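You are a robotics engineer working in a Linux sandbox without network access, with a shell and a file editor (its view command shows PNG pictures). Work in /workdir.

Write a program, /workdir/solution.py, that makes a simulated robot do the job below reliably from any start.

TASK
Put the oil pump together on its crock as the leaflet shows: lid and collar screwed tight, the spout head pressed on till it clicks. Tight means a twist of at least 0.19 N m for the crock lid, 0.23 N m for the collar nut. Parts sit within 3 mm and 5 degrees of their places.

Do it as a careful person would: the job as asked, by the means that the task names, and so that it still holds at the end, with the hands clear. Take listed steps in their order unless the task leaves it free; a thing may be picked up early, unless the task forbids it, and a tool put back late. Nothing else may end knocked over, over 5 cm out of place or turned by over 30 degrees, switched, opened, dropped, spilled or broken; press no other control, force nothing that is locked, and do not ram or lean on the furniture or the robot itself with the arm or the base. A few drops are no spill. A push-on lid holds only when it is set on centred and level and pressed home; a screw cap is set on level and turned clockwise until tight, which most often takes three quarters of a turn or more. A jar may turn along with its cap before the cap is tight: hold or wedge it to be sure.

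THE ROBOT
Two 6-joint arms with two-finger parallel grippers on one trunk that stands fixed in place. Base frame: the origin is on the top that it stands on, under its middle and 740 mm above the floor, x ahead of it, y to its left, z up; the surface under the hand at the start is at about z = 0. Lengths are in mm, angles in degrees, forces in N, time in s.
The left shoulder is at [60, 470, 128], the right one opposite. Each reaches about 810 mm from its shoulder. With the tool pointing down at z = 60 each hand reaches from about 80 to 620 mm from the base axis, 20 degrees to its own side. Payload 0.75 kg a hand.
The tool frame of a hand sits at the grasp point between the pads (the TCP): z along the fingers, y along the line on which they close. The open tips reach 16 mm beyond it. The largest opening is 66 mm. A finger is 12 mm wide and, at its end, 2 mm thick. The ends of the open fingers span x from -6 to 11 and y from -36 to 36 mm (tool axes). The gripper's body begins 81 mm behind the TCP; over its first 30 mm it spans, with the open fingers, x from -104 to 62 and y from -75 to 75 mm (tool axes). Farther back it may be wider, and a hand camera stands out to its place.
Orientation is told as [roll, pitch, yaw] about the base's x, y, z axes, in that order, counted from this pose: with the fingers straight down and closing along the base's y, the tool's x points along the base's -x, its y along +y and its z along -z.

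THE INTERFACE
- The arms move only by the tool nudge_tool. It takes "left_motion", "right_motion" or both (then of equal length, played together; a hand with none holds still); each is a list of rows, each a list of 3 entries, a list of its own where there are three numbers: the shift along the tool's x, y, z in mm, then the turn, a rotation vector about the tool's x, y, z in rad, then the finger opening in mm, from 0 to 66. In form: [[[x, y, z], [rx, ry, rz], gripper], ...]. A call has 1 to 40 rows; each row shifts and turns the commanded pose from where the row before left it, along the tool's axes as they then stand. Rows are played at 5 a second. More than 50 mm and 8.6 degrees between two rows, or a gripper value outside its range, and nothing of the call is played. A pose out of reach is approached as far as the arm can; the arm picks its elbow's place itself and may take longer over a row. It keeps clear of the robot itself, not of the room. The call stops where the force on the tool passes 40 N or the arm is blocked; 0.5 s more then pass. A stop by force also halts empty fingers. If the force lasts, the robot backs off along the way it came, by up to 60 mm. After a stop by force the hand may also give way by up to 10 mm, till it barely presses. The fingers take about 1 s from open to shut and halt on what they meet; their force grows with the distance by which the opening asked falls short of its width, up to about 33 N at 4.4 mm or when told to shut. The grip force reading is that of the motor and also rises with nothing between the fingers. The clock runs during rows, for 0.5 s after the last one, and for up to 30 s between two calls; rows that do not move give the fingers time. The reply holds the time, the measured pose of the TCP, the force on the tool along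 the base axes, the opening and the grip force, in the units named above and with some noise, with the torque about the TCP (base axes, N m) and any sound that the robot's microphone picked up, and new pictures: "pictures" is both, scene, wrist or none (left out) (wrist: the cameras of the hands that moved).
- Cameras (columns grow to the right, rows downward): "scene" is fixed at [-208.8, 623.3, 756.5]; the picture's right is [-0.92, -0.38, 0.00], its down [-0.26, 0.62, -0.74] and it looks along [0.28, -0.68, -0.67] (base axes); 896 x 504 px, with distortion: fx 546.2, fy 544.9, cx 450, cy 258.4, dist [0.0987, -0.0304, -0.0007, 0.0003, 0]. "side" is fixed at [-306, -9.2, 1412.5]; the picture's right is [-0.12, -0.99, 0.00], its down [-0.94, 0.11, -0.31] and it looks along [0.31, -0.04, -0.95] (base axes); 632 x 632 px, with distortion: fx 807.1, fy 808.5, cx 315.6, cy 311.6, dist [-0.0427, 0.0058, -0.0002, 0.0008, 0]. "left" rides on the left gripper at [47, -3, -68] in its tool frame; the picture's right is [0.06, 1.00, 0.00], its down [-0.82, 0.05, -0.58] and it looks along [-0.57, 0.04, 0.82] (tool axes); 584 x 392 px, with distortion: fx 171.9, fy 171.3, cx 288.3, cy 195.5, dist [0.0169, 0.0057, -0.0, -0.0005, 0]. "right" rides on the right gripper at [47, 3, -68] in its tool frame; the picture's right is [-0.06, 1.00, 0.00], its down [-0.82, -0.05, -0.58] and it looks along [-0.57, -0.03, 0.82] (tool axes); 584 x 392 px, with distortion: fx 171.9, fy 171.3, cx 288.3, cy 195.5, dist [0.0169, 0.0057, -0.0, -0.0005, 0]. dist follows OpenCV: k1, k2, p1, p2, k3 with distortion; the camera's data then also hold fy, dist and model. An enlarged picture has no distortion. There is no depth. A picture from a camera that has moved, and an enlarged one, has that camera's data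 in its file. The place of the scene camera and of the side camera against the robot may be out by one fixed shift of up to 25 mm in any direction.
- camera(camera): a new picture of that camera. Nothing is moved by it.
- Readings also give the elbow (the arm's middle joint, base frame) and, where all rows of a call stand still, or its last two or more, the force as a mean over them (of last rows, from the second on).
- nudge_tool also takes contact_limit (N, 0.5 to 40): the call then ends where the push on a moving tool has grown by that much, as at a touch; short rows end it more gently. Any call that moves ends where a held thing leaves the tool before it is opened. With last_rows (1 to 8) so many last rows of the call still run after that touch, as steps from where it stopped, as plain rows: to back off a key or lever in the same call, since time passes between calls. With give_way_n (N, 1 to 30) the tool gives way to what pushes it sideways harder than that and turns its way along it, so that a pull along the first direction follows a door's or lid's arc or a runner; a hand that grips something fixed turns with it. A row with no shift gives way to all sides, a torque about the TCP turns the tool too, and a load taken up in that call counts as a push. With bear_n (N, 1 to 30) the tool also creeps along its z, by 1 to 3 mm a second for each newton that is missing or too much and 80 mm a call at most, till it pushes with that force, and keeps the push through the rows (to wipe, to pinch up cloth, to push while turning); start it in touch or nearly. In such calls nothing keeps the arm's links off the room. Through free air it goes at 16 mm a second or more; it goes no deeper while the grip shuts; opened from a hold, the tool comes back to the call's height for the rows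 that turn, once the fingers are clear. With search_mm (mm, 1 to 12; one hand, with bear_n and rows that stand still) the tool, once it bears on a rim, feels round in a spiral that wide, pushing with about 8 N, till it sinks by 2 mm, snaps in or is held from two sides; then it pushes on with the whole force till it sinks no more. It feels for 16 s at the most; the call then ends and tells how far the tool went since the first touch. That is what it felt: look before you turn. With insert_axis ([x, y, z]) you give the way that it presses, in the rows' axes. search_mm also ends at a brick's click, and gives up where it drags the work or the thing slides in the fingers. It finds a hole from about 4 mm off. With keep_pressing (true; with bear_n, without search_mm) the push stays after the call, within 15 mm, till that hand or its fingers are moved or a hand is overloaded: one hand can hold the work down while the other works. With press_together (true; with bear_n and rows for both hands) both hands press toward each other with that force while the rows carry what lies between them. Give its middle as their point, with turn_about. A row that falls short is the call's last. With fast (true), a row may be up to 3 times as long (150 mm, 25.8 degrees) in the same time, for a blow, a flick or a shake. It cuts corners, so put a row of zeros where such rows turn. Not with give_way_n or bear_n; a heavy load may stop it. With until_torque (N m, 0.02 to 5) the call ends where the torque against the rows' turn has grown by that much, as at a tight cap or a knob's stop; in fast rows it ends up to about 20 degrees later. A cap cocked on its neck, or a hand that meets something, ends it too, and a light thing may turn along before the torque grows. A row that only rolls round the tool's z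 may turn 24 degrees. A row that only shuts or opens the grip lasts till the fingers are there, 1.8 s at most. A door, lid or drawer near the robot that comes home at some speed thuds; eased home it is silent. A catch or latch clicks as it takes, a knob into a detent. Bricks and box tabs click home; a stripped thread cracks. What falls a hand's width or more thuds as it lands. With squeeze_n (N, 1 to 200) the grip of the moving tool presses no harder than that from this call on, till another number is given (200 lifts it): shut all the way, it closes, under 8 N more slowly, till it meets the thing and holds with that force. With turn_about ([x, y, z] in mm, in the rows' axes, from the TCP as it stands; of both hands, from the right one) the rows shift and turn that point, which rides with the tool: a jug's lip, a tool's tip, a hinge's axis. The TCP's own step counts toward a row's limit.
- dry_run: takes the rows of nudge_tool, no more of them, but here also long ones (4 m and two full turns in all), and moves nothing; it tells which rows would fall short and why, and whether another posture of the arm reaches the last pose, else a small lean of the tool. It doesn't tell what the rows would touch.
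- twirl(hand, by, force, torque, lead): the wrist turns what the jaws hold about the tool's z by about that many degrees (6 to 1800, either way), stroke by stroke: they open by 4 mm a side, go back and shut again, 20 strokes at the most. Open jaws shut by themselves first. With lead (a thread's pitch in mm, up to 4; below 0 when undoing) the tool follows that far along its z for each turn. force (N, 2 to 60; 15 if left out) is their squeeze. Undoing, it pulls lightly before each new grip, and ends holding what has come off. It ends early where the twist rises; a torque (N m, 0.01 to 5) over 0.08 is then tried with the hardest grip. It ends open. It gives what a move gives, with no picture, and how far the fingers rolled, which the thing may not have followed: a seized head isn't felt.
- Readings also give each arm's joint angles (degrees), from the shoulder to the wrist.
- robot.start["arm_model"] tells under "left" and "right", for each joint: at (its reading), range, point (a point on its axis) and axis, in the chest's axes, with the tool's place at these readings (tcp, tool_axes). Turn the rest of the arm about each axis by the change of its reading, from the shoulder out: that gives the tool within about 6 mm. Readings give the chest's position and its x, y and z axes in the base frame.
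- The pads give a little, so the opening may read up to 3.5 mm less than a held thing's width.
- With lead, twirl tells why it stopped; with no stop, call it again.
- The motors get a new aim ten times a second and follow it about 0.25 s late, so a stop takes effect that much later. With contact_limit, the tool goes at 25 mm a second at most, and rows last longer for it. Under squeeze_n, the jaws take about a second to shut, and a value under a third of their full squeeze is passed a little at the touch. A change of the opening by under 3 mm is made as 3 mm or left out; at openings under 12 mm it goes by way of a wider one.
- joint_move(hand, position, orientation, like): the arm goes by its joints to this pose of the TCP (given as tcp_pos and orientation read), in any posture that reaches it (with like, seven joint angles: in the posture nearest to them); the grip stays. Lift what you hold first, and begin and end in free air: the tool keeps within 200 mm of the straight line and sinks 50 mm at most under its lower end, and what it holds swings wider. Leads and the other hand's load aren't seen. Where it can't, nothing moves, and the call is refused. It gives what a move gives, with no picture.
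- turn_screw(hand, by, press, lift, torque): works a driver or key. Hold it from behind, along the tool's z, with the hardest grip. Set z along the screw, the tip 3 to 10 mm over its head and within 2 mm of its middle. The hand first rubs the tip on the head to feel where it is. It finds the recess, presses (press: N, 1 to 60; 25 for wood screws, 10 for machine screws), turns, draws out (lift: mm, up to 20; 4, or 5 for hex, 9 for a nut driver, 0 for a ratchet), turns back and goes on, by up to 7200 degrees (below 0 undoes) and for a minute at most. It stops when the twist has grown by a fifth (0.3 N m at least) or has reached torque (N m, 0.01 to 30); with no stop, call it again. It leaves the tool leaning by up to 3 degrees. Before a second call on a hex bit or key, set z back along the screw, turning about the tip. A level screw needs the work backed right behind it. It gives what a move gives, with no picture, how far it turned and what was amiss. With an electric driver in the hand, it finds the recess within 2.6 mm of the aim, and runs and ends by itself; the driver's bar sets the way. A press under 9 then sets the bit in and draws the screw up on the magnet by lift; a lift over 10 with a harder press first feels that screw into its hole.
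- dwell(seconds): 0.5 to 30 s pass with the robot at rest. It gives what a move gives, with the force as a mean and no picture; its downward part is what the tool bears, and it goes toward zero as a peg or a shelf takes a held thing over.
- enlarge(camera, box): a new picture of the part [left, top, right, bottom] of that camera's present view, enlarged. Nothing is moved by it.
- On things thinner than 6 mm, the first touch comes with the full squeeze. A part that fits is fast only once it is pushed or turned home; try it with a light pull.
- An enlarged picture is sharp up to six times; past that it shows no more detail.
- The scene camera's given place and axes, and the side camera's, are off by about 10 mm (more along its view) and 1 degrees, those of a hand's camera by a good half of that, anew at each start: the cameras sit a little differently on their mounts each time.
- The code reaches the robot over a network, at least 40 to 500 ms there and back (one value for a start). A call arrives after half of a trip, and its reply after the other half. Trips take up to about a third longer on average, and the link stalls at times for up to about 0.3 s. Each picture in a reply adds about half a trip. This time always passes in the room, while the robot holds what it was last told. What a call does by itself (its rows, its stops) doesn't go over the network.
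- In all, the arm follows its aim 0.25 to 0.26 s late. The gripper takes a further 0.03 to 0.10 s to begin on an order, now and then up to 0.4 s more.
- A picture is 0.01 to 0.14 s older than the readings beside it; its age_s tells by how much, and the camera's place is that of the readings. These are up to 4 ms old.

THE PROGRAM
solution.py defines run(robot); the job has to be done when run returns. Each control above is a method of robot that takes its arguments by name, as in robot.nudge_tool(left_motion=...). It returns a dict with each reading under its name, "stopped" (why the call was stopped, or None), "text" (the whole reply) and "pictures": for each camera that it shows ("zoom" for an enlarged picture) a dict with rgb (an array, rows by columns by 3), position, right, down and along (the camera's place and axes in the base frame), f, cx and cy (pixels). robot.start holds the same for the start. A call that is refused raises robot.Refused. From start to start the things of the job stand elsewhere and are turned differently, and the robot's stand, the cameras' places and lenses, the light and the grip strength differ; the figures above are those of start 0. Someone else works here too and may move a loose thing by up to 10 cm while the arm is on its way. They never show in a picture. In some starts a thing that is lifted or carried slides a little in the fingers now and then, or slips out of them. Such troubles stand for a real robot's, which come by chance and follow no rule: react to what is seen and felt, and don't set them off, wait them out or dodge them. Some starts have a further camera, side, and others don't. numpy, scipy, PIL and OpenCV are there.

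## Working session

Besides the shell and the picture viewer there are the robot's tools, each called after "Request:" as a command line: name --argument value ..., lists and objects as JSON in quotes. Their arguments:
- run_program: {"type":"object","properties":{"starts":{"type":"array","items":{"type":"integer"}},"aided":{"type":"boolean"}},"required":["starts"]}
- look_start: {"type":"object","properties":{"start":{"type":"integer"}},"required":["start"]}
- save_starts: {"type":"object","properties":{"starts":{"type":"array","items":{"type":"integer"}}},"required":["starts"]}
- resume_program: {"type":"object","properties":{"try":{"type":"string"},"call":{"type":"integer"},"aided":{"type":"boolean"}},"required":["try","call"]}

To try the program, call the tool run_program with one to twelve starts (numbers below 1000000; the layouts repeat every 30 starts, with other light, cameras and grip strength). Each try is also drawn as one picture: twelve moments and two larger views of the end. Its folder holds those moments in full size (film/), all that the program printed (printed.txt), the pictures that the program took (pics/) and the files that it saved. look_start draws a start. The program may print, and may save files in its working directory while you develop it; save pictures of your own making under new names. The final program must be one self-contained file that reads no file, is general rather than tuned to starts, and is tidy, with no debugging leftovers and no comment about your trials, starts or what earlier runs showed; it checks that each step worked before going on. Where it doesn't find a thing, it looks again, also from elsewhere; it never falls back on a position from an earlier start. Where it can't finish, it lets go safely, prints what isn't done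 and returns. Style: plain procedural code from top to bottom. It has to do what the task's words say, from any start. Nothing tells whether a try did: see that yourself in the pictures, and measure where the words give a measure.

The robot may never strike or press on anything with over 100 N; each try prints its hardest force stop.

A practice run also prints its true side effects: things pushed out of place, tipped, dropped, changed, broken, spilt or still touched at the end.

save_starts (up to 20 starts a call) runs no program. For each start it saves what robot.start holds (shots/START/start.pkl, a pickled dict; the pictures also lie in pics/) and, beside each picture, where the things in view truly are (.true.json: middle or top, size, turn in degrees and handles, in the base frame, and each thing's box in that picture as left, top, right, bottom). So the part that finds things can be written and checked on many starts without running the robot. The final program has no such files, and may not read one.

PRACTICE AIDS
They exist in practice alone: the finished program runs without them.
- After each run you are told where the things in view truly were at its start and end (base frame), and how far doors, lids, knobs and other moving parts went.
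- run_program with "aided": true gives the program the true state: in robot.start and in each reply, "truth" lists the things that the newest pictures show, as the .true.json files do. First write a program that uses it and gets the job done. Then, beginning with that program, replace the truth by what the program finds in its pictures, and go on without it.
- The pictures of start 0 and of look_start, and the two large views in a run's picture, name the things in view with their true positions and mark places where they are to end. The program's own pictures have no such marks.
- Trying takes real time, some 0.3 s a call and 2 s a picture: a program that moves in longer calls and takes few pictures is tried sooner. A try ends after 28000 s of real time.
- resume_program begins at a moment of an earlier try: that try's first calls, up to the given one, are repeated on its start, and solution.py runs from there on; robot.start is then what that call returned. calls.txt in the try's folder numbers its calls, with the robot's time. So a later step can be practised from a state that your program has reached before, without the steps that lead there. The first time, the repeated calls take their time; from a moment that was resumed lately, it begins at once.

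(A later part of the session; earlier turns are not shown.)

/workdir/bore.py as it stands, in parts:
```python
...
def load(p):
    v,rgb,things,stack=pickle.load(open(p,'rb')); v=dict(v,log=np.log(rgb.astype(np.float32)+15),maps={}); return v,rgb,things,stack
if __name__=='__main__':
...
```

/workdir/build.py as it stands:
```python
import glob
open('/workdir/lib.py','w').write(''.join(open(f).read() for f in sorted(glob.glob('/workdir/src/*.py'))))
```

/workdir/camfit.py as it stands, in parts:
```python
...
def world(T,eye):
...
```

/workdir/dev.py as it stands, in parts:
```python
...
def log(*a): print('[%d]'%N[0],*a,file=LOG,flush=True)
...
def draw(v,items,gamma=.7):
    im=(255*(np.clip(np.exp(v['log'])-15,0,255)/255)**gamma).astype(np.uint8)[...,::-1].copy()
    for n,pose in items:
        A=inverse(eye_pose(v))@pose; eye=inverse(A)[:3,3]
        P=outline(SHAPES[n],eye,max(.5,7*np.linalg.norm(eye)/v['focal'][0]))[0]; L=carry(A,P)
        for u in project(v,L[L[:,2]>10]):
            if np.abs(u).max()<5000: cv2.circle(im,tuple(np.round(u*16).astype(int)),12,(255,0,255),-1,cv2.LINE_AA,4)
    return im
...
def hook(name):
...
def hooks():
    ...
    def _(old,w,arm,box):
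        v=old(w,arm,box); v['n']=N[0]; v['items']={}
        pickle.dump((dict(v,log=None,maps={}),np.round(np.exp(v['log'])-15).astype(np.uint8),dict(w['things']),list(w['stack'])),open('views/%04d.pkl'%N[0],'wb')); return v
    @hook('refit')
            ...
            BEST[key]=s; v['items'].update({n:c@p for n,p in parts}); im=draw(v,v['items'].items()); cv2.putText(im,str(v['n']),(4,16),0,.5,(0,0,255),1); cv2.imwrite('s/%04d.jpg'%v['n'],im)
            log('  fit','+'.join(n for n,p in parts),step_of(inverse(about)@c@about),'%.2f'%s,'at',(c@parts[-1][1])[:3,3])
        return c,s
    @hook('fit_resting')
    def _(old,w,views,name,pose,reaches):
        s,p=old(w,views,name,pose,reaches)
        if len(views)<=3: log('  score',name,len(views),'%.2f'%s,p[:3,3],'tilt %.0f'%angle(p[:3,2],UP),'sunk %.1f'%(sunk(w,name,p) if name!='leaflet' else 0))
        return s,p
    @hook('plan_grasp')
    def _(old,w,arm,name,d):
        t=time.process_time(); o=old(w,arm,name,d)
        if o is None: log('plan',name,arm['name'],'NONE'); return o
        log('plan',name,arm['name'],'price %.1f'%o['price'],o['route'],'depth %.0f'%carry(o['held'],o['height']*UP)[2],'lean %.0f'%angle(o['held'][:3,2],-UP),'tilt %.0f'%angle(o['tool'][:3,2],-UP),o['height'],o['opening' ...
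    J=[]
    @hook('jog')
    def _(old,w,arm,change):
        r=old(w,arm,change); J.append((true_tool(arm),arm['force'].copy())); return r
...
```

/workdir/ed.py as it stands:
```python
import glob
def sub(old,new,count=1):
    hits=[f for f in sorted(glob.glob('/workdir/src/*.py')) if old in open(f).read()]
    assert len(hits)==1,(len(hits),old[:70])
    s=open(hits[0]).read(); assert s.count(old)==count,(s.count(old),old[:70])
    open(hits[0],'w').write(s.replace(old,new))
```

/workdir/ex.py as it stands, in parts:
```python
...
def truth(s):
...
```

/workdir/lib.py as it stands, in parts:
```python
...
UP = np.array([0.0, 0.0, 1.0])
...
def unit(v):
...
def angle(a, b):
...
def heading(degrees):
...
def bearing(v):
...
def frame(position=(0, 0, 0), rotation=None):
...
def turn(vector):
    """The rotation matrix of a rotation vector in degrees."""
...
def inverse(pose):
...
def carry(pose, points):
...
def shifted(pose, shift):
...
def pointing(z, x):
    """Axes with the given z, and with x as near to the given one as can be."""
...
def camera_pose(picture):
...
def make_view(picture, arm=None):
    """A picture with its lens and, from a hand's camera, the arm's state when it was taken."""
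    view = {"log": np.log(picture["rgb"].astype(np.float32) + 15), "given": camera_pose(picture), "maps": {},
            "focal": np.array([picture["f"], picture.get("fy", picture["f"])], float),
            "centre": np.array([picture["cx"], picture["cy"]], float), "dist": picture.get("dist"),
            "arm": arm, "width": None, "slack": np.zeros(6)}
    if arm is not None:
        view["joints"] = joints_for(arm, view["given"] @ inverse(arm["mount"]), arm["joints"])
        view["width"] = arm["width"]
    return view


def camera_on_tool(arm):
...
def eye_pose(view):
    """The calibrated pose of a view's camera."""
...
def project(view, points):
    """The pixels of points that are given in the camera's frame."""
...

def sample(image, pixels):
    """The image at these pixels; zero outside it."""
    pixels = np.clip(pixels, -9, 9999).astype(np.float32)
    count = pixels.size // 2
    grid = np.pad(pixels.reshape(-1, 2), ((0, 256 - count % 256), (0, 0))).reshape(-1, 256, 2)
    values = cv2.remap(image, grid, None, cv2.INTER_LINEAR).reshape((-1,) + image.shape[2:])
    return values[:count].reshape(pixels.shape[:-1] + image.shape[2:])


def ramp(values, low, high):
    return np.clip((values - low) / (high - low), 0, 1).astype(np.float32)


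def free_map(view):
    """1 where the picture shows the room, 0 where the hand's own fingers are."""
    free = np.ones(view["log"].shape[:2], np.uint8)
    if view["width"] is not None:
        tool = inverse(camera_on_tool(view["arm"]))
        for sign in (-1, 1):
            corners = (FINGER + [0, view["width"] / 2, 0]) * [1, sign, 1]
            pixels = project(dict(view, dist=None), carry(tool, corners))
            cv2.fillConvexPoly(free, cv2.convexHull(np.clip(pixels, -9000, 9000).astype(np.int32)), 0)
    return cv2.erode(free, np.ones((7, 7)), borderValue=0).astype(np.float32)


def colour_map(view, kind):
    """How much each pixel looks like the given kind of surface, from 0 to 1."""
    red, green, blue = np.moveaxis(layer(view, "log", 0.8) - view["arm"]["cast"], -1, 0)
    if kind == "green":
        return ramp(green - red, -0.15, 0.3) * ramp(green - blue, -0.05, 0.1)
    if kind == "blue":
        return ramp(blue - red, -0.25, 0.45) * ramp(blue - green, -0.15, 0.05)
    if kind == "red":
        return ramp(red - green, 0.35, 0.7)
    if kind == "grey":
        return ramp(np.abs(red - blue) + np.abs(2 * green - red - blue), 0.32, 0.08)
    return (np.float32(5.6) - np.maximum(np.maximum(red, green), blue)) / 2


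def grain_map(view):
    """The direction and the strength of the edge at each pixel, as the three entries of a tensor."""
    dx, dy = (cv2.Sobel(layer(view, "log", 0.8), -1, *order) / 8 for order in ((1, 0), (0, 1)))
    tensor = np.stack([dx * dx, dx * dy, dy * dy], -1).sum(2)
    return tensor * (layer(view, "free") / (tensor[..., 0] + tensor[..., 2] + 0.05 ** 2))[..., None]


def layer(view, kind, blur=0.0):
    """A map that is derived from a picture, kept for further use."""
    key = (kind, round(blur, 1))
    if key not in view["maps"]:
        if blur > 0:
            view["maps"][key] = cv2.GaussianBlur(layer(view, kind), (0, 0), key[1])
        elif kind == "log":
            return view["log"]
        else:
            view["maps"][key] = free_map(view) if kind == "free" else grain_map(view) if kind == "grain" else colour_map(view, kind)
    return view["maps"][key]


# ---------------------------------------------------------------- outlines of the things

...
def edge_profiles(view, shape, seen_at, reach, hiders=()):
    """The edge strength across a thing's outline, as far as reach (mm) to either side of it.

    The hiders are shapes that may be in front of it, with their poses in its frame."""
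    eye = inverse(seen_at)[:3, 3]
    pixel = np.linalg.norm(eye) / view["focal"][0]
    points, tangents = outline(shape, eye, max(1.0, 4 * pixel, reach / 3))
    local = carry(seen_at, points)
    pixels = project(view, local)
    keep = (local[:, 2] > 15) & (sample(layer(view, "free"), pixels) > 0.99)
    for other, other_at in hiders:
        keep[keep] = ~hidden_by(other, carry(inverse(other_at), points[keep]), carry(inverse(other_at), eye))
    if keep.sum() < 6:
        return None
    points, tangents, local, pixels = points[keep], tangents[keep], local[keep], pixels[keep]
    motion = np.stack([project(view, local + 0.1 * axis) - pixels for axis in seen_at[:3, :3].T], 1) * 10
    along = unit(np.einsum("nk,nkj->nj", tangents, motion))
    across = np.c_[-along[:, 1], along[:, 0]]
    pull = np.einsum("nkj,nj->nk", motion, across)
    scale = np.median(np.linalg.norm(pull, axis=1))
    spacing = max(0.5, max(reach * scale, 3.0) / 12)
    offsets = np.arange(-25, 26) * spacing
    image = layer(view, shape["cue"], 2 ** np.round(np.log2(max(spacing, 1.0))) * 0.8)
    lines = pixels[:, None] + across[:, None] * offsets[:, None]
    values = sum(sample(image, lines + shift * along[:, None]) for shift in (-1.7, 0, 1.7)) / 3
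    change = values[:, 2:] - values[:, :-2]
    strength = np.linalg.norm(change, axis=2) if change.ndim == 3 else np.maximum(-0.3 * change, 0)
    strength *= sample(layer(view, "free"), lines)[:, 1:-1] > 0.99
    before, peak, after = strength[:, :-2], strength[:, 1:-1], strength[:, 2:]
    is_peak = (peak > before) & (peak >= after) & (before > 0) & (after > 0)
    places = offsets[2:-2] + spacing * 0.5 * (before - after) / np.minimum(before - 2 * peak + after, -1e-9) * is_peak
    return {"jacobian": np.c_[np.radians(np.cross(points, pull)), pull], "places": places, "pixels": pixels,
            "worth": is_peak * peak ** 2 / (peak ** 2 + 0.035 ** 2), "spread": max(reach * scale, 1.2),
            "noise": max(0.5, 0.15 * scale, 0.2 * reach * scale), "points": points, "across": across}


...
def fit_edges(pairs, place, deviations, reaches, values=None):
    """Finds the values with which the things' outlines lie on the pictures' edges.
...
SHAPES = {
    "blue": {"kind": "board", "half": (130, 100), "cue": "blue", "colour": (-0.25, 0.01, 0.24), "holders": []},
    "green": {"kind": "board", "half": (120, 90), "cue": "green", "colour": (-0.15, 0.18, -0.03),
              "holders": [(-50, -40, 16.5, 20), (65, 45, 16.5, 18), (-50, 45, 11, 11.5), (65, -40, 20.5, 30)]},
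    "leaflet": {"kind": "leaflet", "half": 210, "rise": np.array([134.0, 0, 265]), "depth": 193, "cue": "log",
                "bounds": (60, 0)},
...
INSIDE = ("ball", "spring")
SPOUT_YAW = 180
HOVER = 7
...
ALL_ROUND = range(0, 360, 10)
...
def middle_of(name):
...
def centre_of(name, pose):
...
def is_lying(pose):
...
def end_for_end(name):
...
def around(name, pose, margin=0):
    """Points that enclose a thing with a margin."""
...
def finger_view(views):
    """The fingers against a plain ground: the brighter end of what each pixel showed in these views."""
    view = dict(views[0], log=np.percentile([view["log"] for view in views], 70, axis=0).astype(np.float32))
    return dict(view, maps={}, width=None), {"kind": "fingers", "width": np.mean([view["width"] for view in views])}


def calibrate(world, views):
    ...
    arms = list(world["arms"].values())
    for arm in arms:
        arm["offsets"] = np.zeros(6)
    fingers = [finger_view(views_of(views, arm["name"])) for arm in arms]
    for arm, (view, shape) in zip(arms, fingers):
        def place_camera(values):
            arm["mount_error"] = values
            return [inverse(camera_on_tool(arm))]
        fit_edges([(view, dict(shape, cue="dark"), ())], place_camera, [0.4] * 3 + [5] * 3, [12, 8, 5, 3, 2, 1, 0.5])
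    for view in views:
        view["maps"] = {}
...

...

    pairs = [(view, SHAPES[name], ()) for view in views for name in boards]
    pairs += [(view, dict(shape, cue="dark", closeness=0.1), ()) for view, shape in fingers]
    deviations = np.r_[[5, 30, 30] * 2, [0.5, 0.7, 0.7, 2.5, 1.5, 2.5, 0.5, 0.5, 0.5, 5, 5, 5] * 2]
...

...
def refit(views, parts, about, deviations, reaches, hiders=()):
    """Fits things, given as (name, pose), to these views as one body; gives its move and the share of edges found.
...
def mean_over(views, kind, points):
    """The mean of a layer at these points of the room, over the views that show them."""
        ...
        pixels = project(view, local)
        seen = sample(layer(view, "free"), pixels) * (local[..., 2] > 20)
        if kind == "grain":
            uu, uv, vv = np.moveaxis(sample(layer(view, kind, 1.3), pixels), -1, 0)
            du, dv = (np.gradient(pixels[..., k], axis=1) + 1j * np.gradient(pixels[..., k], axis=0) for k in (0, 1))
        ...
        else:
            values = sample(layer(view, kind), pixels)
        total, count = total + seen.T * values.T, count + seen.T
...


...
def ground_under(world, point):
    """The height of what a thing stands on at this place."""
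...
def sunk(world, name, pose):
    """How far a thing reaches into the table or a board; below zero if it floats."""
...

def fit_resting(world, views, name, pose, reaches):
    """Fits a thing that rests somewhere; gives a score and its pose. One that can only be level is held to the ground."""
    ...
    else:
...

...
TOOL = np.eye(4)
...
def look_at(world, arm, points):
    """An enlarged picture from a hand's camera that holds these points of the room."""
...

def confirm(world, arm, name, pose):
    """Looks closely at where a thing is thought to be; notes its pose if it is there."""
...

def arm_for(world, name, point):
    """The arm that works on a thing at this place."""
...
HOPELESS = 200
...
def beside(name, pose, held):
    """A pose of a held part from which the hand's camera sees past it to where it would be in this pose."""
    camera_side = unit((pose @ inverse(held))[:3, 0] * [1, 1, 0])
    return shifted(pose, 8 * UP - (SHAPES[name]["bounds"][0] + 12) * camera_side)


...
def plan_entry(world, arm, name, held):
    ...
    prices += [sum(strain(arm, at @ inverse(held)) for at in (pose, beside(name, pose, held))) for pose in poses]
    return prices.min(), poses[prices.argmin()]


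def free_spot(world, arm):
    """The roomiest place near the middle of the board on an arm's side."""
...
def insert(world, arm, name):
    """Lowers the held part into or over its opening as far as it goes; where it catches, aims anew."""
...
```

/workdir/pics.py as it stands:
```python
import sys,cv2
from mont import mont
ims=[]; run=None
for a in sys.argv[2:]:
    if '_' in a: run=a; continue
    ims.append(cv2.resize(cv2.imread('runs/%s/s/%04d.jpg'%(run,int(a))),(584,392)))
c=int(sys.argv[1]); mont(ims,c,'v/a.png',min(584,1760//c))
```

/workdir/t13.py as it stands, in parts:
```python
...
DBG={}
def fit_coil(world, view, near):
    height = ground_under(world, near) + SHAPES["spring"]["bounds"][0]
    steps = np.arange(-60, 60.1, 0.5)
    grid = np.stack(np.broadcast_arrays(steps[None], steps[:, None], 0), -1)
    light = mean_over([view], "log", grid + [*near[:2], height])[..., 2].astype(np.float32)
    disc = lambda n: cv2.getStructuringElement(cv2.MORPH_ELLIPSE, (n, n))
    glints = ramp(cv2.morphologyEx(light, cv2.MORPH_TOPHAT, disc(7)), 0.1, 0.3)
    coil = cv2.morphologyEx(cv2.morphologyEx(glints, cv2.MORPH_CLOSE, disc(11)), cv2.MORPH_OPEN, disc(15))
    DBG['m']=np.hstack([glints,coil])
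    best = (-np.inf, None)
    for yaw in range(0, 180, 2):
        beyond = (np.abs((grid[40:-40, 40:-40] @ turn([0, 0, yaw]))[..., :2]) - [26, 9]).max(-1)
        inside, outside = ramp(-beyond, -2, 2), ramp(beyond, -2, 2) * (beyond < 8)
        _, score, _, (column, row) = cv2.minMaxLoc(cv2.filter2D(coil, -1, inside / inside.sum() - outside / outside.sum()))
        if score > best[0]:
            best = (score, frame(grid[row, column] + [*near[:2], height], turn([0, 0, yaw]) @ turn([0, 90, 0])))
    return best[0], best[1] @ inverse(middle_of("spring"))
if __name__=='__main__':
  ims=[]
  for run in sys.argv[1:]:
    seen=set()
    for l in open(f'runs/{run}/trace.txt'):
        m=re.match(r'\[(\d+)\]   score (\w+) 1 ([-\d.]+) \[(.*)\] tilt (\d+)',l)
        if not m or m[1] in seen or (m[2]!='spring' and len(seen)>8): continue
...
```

View /workdir/v/a.png

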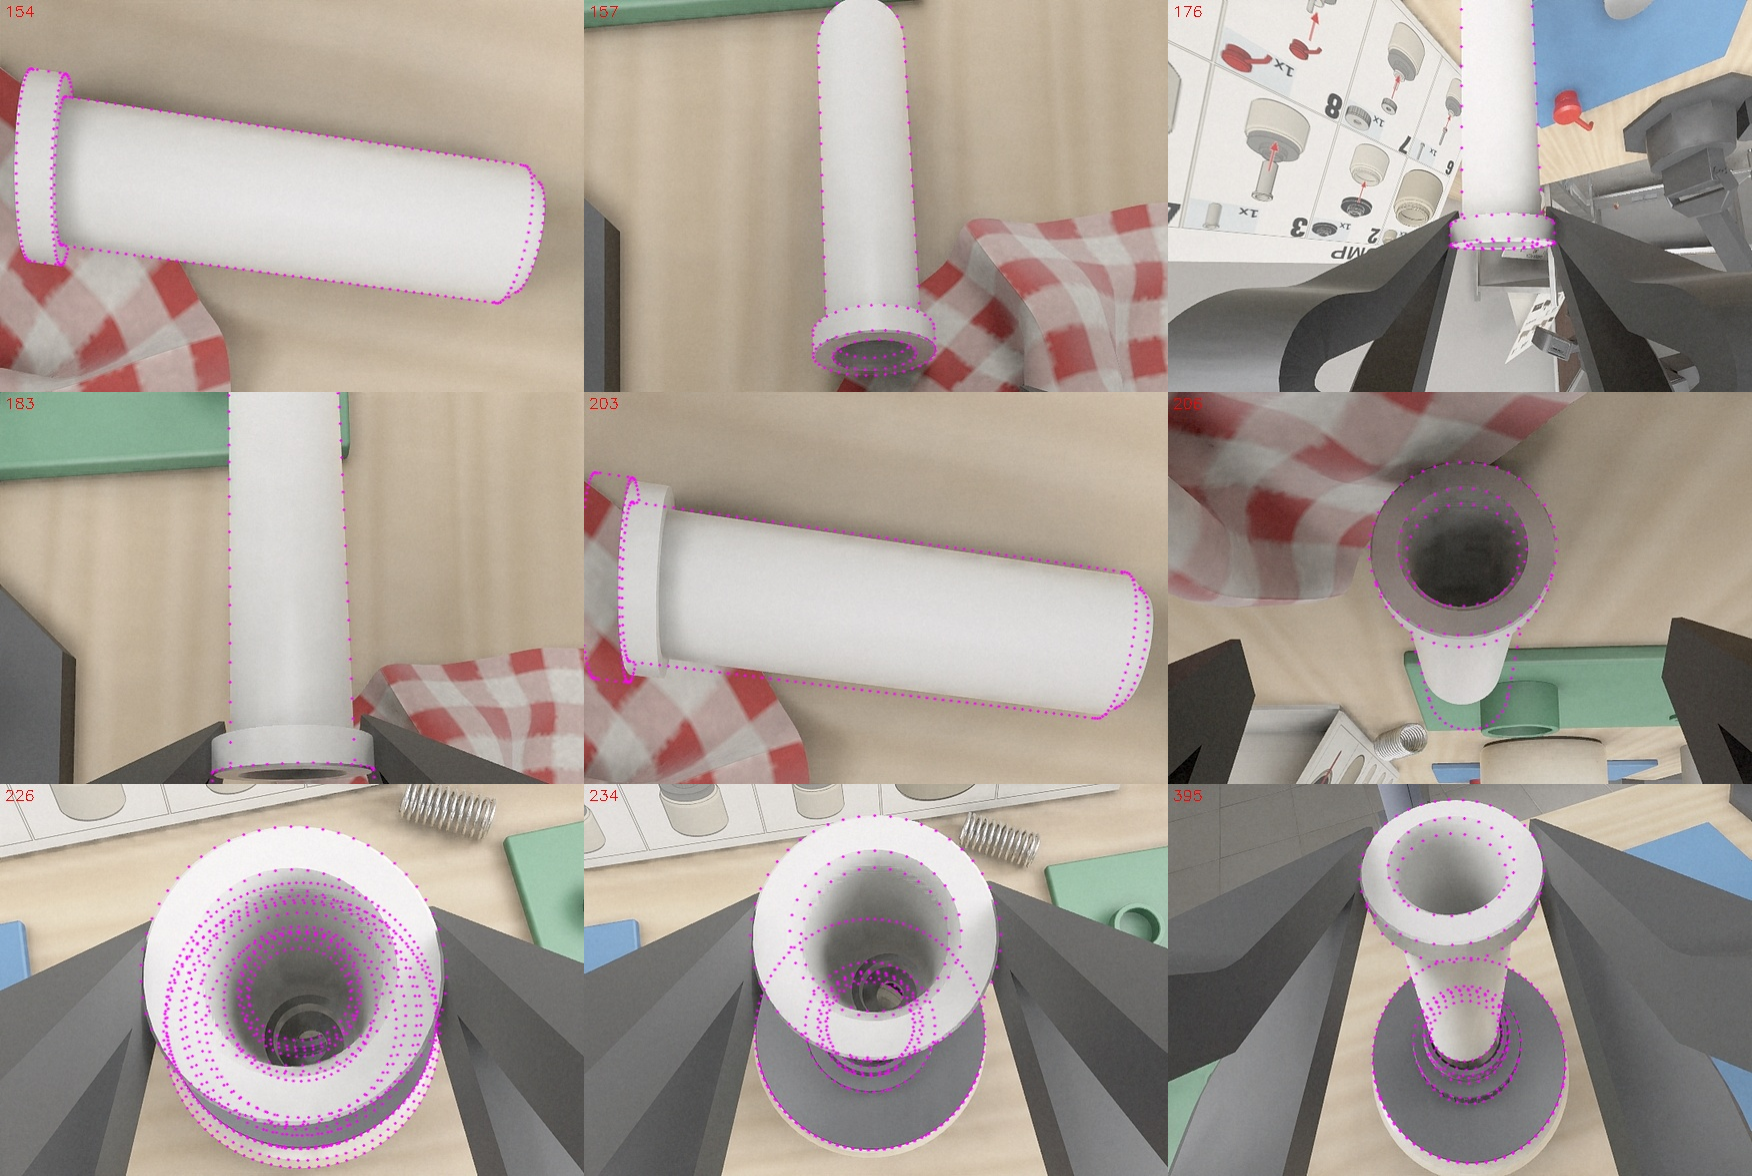

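```bash
cd /workdir && cp -r src src_bak3 && cat > e1.py <<'E'
from ed import sub
# ---- memory
sub('''    view = {"log": np.log(picture["rgb"].astype(np.float32) + 15), "given": camera_pose(picture), "maps": {},''',
    '''    view = {"rgb": picture["rgb"], "given": camera_pose(picture), "maps": {},''')
sub('''np.ones(view["log"].shape[:2], np.uint8)''','''np.ones(view["rgb"].shape[:2], np.uint8)''')
sub('''    return cv2.erode(free, np.ones((7, 7)), borderValue=0).astype(np.float32)
''','''    return cv2.erode(free, np.ones((7, 7)), borderValue=0).astype(np.float32)


def log_map(view):
    return np.log(np.arange(15, 271, dtype=np.float32))[view["rgb"]]
''')
sub('''np.moveaxis(layer(view, "log", 0.8) - view["arm"]["cast"], -1, 0)''','''cv2.split(blurred(log_map(view), 0.8) - view["arm"]["cast"])''')
sub('''    dx, dy = (cv2.Sobel(layer(view, "log", 0.8), -1, *order) / 8 for order in ((1, 0), (0, 1)))
    tensor = np.stack([dx * dx, dx * dy, dy * dy], -1).sum(2)
    return tensor * (layer(view, "free") / (tensor[..., 0] + tensor[..., 2] + 0.05 ** 2))[..., None]
''','''    dx, dy = (cv2.Sobel(blurred(log_map(view), 0.8), -1, *order) / 8 for order in ((1, 0), (0, 1)))
    tensor = np.stack([dx * dx, dx * dy, dy * dy], -1).sum(2)
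    return tensor * (free_map(view) / (tensor[..., 0] + tensor[..., 2] + 0.05 ** 2))[..., None]
''')
s=open('src/b_view.py').read()
a=s.index('def layer('); b=s.index('# ---------------------------------------------------------------- outlines')
s=s[:a]+'''def sample(view, kind, pixels, blur=0.0):
    """A map of a picture at these pixels, zero outside it; the last map of each kind is kept, in 16 bits."""
    if view["maps"].get(kind, [None])[0] != blur:
        maker = {"free": free_map, "log": log_map, "grain": grain_map}.get(kind)
        view["maps"][kind] = blur, np.int16(4096 * blurred(maker(view) if maker else colour_map(view, kind), blur))
    image, count = view["maps"][kind][1], pixels.size // 2
    grid = np.pad(np.float32(np.clip(pixels, -9, 9999)).reshape(-1, 2), ((0, 256 - count % 256), (0, 0)))
    values = cv2.remap(image, grid.reshape(-1, 256, 2), None, cv2.INTER_LINEAR).reshape(len(grid), -1)
    return values[:count].reshape(pixels.shape[:-1] + image.shape[2:]) / np.float32(4096)


'''+s[b:]
a=s.index('def sample(image'); b=s.index('def ramp(')
s=s[:a]+'''def blurred(image, blur):
    return cv2.GaussianBlur(image, (0, 0), blur) if blur else image


'''+s[b:]
open('src/b_view.py','w').write(s)
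sub('''(sample(layer(view, "free"), pixels) > 0.99)''','''(sample(view, "free", pixels) > 0.99)''')
sub('''    image = layer(view, shape["cue"], 2 ** np.round(np.log2(max(spacing, 1.0))) * 0.8)
''','''    blur = 0.8 * 2 ** np.round(np.log2(max(spacing, 1.0)))
''')
sub('''sample(image, lines + shift * along[:, None]) for''','''sample(view, shape["cue"], lines + shift * along[:, None], blur) for''')
sub('''sample(layer(view, "free"), lines)''','''sample(view, "free", lines)''')
sub('''seen = sample(layer(view, "free"), pixels) *''','''seen = sample(view, "free", pixels) *''')
sub('''sample(layer(view, kind, 1.3), pixels)''','''sample(view, kind, pixels, 1.3)''')
sub('''sample(layer(view, kind), pixels)''','''sample(view, kind, pixels)''')
sub('''    view = dict(views[0], log=np.percentile([view["log"] for view in views], 70, axis=0).astype(np.float32))
    return dict(view, maps={}, width=None), {"kind": "fingers", "width": np.mean([view["width"] for view in views])}
''','''    rgb = np.sort([view["rgb"] for view in views], axis=0)[int(0.7 * len(views))]
    shape = {"kind": "fingers", "cue": "dark", "width": np.mean([view["width"] for view in views])}
    return dict(views[0], rgb=rgb, maps={}, width=None), shape
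''')
sub('''fit_edges([(view, dict(shape, cue="dark"), ())], place_camera''','''fit_edges([(view, shape, ())], place_camera''')
sub('''dict(shape, cue="dark", closeness=0.1)''','''dict(shape, closeness=0.1)''')
# ---- the lying spring
sub('''def fit_resting(''','''def fit_coil(world, view, near):
    """Fits a lying spring by the close-set glints of its turns, as its flanks only mirror the table."""
    steps, radius = np.arange(-60, 60.1, 0.5), SHAPES["spring"]["bounds"][0]
    grid = np.stack(np.broadcast_arrays(steps[None], steps[:, None], 0), -1)
    middle = np.r_[near[:2], ground_under(world, near) + radius]
    coil = mean_over([view], "log", middle + grid)[..., 2].astype(np.float32)
    for operation, size in ((cv2.MORPH_TOPHAT, 7), (cv2.MORPH_CLOSE, 11), (cv2.MORPH_OPEN, 15)):
        coil = cv2.morphologyEx(coil, operation, cv2.getStructuringElement(cv2.MORPH_ELLIPSE, (size, size)))
    fits = []
    for yaw in range(0, 180, 2):
        beyond = (np.abs((grid[40:-40, 40:-40] @ turn([0, 0, yaw]))[..., :2]) - [26, 9]).max(-1)
        inside, outside = ramp(-beyond, -2, 2), ramp(beyond, -2, 2) * (beyond < 8)
        scores = cv2.filter2D(ramp(coil, 0.1, 0.3), -1, inside / inside.sum() - outside / outside.sum())
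        fits.append((scores.max(), yaw, scores.argmax()))
    score, yaw, index = max(fits)
    middle, stations = middle + grid.reshape(-1, 3)[index], np.linspace(-25, 25, 11)
    grounds = np.array([ground_under(world, middle + station * heading(yaw)) for station in stations])
    level, slope = min(((grounds - slope * stations).max() + abs(slope), slope) for slope in np.linspace(-0.3, 0.3, 13))
    pose = frame(np.r_[middle[:2], level + radius], pointing(heading(yaw) + slope * UP, UP))
    return score, pose @ inverse(middle_of("spring"))


def fit_resting(''')
s=open('src/f_look.py').read()
a=s.index('def confirm('); b=s.index('def arm_for(')
s=s[:a]+'''def close_fits(world, view, name, pose):
    """Scores and poses for a thing that a close view may show at about this pose, or fallen, or turned over."""
    fits, starts, reaches = [], [pose], [8, 6, 4, 3, 2, 1, 0.7]
    if name == "spring":
        fits.append(fit_coil(world, view, centre_of(name, pose)))
        eye, centre = eye_pose(view)[:3, 3], centre_of(name, fits[0][1])
        starts = [frame(centre + (eye - centre) * 14 / (eye - centre)[2] - 25.5 * UP) if is_lying(pose) else pose]
    elif name in ("barrel", "rod") and is_lying(pose):
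        starts += [pose @ frame(shift * UP) for shift in (-8, 8)]
    for start in starts:
        slide, _ = refit([view], [(name, start)], frame(start[:3, 3]), [0.01] * 3 + [5, 5, 0.05], [8, 6, 4, 2])
        fits += [fit_resting(world, [view], name, slide @ start, [2, 1, 0.7]), fit_resting(world, [view], name, start, reaches)]
    if name in ("collar", "spout") or len(starts) > 1:
        score, turned = fit_resting(world, [view], name, pose @ end_for_end(name), reaches)
        fits.append((score - 0.1, turned))
    return fits


def confirm(world, arm, name, pose):
    """Looks closely at where a thing is thought to be; notes its pose if it is there."""
    for _ in range(2):
        centre, reach = centre_of(name, pose), 50 if name == "spring" else 0
        ring = [centre + reach * heading(degrees) for degrees in ALL_ROUND]
        fits = close_fits(world, look_at(world, arm, np.vstack([around(name, pose, 15), ring])), name, pose)
        score, pose = max(fits, key=lambda fit: fit[0] - abs(sunk(world, name, fit[1])) / 100)
        if score < 0.3 or np.linalg.norm(centre_of(name, pose) - centre) < 10:
            break
    sure = score > {"ball": 0.5, "spring": 0.65 if is_lying(pose) else 0.75}.get(name, 0.62)
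    if sure:
        world["things"][name] = pose
    return sure


'''+s[b:]
open('src/f_look.py','w').write(s)
# ---- what the camera sees of a held part
sub('''    camera_side = unit((pose @ inverse(held))[:3, 0] * [1, 1, 0])
    return shifted(pose, 8 * UP - (SHAPES[name]["bounds"][0] + 12) * camera_side)
''','''    camera_side = unit((carry(pose @ inverse(held), [62, 0, -68]) - pose[:3, 3]) * [1, 1, 0])
    return shifted(pose, 8 * UP - (SHAPES[name]["bounds"][0] + 12) * camera_side)


def blindness(arm, name, held):
    """A price for the hand's camera not having the opening in view, or the barrel's flange hiding its foot."""
    camera = inverse(held) @ camera_on_tool(arm)
    pixel = project(arm["lens"], carry(inverse(beside(name, TOOL, held) @ camera), -30 * UP))
    if not 10 < pixel[1] < arm["lens"]["size"][1] - 10:
        return HOPELESS
    return 25 * (name == "barrel" and np.hypot(*camera[:2, 3]) < 30)
''')
sub('''    return prices.min(), poses[prices.argmin()]


def free_spot''','''    return prices.min() + blindness(arm, name, held), poses[prices.argmin()]


def free_spot''')
sub('SPOUT_YAW = 180','SPOUT_YAW = 179')
E
python e1.py && python build.py && python - <<'E'
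import re
s=open('/workdir/dev.py').read()
s=s.replace("(255*(np.clip(np.exp(v['log'])-15,0,255)/255)**gamma)","(255*(v['rgb']/255)**gamma)")
s=s.replace("pickle.dump((dict(v,log=None,maps={}),np.round(np.exp(v['log'])-15).astype(np.uint8),","pickle.dump((dict(v,rgb=None,maps={}),v['rgb'],")
s=s.replace("    @hook('plan_grasp')","""    @hook('fit_coil')
    def _(old,w,v,near):
        s,p=old(w,v,near); log('  coil %.2f'%s,centre_of('spring',p),'tilt %.0f yaw %.0f'%(angle(p[:3,2],UP),bearing(p[:3,2])))
        if s>.6: cv2.imwrite('s/%04dc.jpg'%v['n'],draw(v,[('spring',p)]))
        return s,p
    @hook('plan_grasp')""")
open('/workdir/dev.py','w').write(s)
s=open('/workdir/bore.py').read()
s=s.replace("log=np.log(rgb.astype(np.float32)+15)","rgb=rgb"); open('/workdir/bore.py','w').write(s)
E
python -c "
import lib,resource; print('base',resource.getrusage(0).ru_maxrss/1024)"; python ex.py 032_start17 032_start4
```

```text
base 79.1953125
032_start17 19s 275 MB crock 3/0 lid 3/1 barrel 6/1 ball 3/0 spring 7/0 rod 4/0 collar 3/1 spout 5/0
032_start4 20s 277 MB crock 7/0 lid 6/1 barrel 10/0 ball 7/0 spring 7/0 rod 9/0 collar 5/0 spout 4/0
```

```bash
cd /workdir && cat > e2.py <<'E'
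from ed import sub
s=open('src/d_find.py').read()
a=s.index('def fit_coil('); b=s.index('def fit_resting(')
s=s[:a]+'''def fit_coil(world, view, near):
    """Fits a lying spring by the close-set glints of its turns, as its flanks only mirror the table."""
    steps, radius = np.arange(-60, 60.1, 0.5), SHAPES["spring"]["bounds"][0]
    grid = np.stack(np.broadcast_arrays(near[0] + steps[None], near[1] + steps[:, None], ground_under(world, near) + radius), -1)
    coil = mean_over([view], "log", grid)[..., 2].astype(np.float32)
    for operation, size in ((cv2.MORPH_TOPHAT, 7), (cv2.MORPH_CLOSE, 11), (cv2.MORPH_OPEN, 15)):
        coil = cv2.morphologyEx(coil, operation, cv2.getStructuringElement(cv2.MORPH_ELLIPSE, (size, size)))
    coil = ramp(coil, 0.1, 0.3)
    weights = 1e-9 + coil * (np.linalg.norm(grid - grid.reshape(-1, 3)[blurred(coil, 20).argmax()], axis=-1) < 42)
    centre = np.average(grid.reshape(-1, 3), 0, weights.ravel())
    yaw = bearing(np.linalg.eigh(np.cov(grid.reshape(-1, 3).T, aweights=weights.ravel()))[1][:, -1])
    beyond = (np.abs(((grid - centre) @ turn([0, 0, yaw]))[..., :2]) - [26, 8]).max(-1)
    stations = np.linspace(-19, 19, 11)
    grounds = np.array([ground_under(world, centre + station * heading(yaw)) for station in stations])
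    level, slope = min(((grounds - slope * stations).max() + abs(slope), slope) for slope in np.linspace(-0.3, 0.3, 13))
    pose = frame(np.r_[centre[:2], level + radius], pointing(heading(yaw) + slope * UP, UP))
    return coil[beyond < 0].mean() - coil[abs(beyond - 5) < 5].mean(), pose @ inverse(middle_of("spring"))


'''+s[b:]
open('src/d_find.py','w').write(s)
E
python e2.py; python build.py; python t15.py spring 032_start17 032_start4 032_start1 032_start7 032_start8 032_start16 028_start6 028_start3 029_start6; python pics.py 2 028_start6 144 197; grep -m2 "truth barrel" runs/028_start6/trace.txt; python - <<'E'
import sys; sys.path.insert(0,'/workdir')
from ex import *
for s in (6,12,17): print(truth(s)['barrel'],truth(s)['green'])
E
```

```text
032_start17 484 spring was 0.49  295.3 -153.5   11.4 90 | now 0.86 [ 323.4 -112.7   11.5] tilt 90 sunk -0.0 [0.86, 0.72, 0.72] 0.1s
032_start4 263 spring was 0.61   34.1 -139.9   11.3 90 | now 0.91 [  29.8 -139.    11.5] tilt 90 sunk -0.0 [0.91, 0.46, 0.48] 0.1s
032_start4 276 spring was 0.51   16.5 -144.     0.  0 | now 0.88 [  28.8 -139.2   11.5] tilt 90 sunk -0.0 [0.88, 0.53, 0.52] 0.1s
032_start4 280 spring was 0.62   17.5 -142.3   -0.  0 | now 0.91 [  29.6 -139.2   11.5] tilt 90 sunk -0.0 [0.91, 0.63, 0.62] 0.1s
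032_start4 283 spring was 0.49   17.  -143.3   -0.  0 | now 0.90 [  31.3 -138.3   11.5] tilt 90 sunk -0.0 [0.9, 0.55, 0.54] 0.1s
032_start4 287 spring was 0.64   18.  -140.1   -0.  0 | now 0.91 [  29.9 -139.4   11.5] tilt 90 sunk -0.0 [0.91, 0.64, 0.63] 0.1s
032_start4 290 spring was 0.55   16.7 -138.    -0.  0 | now 0.85 [  29.5 -138.7   11.5] tilt 90 sunk -0.0 [0.85, 0.55, 0.54] 0.1s
032_start4 294 spring was 0.62   17.6 -139.1    0.  0 | now 0.91 [  29.5 -139.1   11.5] tilt 90 sunk -0.0 [0.91, 0.63, 0.62] 0.1s
032_start1 290 spring was 0.89  160.5 -174.4    7.9 0 | now 0.89 [ 160.5 -174.4    7.9] tilt 0 sunk -0.9 [0.24, 0.89, 0.89] 0.1s
032_start1 293 spring was 0.97  160.1 -174.1    7.9 0 | now 0.97 [ 160.1 -174.1    7.9] tilt 0 sunk -0.9 [0.46, 0.97, 0.97] 0.1s
032_start7 272 spring was 0.95  110.  -168.5    7.8 0 | now 0.95 [ 110.  -168.6    7.8] tilt 0 sunk -0.8 [0.32, 0.95, 0.95] 0.1s
032_start7 275 spring was 1.06  110.3 -168.8    7.8 0 | now 1.06 [ 110.3 -168.8    7.8] tilt 0 sunk -0.8 [0.56, 1.06, 1.06] 0.1s
032_start8 265 spring was 0.96   54.8 -167.7    7.7 0 | now 0.96 [  54.8 -167.7    7.7] tilt 0 sunk -0.7 [0.31, 0.96, 0.96] 0.1s
032_start8 268 spring was 1.02   55.6 -167.5    7.6 0 | now 1.03 [  55.6 -167.5    7.5] tilt 0 sunk -0.5 [0.54, 1.02, 1.03] 0.1s
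032_start16 263 spring was 1.01  227.5 -209.4    7.9 0 | now 1.02 [ 227.3 -209.8    8. ] tilt 0 sunk 9.0 [0.39, 1.02, 1.01] 0.1s
032_start16 266 spring was 1.16  228.4 -209.2    8.1 0 | now 1.16 [ 228.3 -209.2    8.1] tilt 0 sunk 8.6 [0.61, 1.16, 1.16] 0.1s
028_start6 300 spring was 0.71   68.5 -177.2    3.3 86 | now 0.89 [  64.6 -126.4   11.5] tilt 90 sunk -0.0 [0.89, 0.64, 0.64] 0.1s
028_start6 303 spring was 0.82   69.8 -180.4   -3.1 84 | now 0.85 [  73.  -180.8   11.5] tilt 90 sunk -0.0 [0.85, 0.68, 0.68] 0.1s
028_start6 319 spring was 0.73   69.9 -176.5  -20.8 85 | now 0.88 [  64.6 -126.1   11.5] tilt 90 sunk -0.0 [0.88, 0.66, 0.67] 0.1s
028_start6 323 spring was 0.72   67.6 -174.9  -28.2 86 | now 0.88 [  64.6 -126.4   11.5] tilt 90 sunk -0.0 [0.88, 0.63, 0.63] 0.1s
028_start6 327 spring was 0.81   71.2 -174.   -33.  83 | now 0.90 [  64.9 -126.    11.5] tilt 90 sunk -0.0 [0.9, 0.64, 0.65] 0.1s
028_start6 331 spring was 0.76   71.  -174.4  -31.3 84 | now 0.89 [  64.7 -126.5   11.5] tilt 90 sunk -0.0 [0.89, 0.6, 0.61] 0.1s
028_start6 335 spring was 0.75   70.8 -174.2  -31.7 83 | now 0.88 [  64.4 -126.6   11.5] tilt 90 sunk -0.0 [0.88, 0.61, 0.62] 0.1s
028_start3 268 spring was 0.93  269.3 -186.     7.9 0 | now 0.94 [ 269.3 -186.     7.9] tilt 0 sunk -0.9 [0.27, 0.94, 0.94] 0.1s
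028_start3 271 spring was 1.06  269.2 -185.3    7.7 0 | now 1.06 [ 269.2 -185.3    7.8] tilt 0 sunk -0.8 [0.63, 1.06, 1.06] 0.1s
029_start6 300 spring was 0.71   67.9 -178.5   11.3 90 | now 0.89 [  64.9 -126.2   11.5] tilt 90 sunk -0.0 [0.89, 0.6, 0.6] 0.1s
029_start6 303 spring was 0.92   71.9 -178.7   12.  90 | now 0.70 [  70.9 -175.9   11.5] tilt 90 sunk -0.0 [0.7, 0.6, 0.6] 0.1s
[251]   truth barrel [191.0, -21.0, 88.0] yaw -144.0 tilt 0 [28.0, 148.0] {}
[251]   truth barrel [191.0, -21.0, 88.0] yaw -144.0 tilt 0 [28.0, 148.0] {}
{'name': 'pump barrel', 'centre': [-23.0, -339.0, 15.0], 'size': [40.0, 40.0, 120.0], 'yaw': -84.0, 'tilt': 90, 'foot_top_z': [-10.0, 40.0]} {'name': 'green drying board', 'centre': [160.0, -262.0, 15.0], 'size': [180.0, 240.0, 30.0], 'yaw': -84.0, 'tilt': 0, 'foot_top_z': [0.0, 30.0], 'box': [-45, -27, 99, 40]}
{'name': 'pump barrel', 'centre': [-17.0, -329.0, 15.0], 'size': [40.0, 40.0, 120.0], 'yaw': -85.0, 'tilt': 90, 'foot_top_z': [-13.0, 44.0]} {'name': 'green drying board', 'centre': [167.0, -250.0, 15.0], 'size': [180.0, 240.0, 30.0], 'yaw': -90.0, 'tilt': 0, 'foot_top_z': [0.0, 30.0], 'box': [-45, -27, 151, 111]}
{'name': 'pump barrel', 'centre': [261.0, -430.0, 18.0], 'size': [40.0, 40.0, 120.0], 'yaw': -1.0, 'tilt': 87, 'foot_top_z': [-10.0, 45.0]} {'name': 'green drying board', 'centre': [167.0, -250.0, 15.0], 'size': [180.0, 240.0, 30.0], 'yaw': -90.0, 'tilt': 0, 'foot_top_z': [0.0, 30.0], 'box': [-45, -27, 120, 72]}
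```

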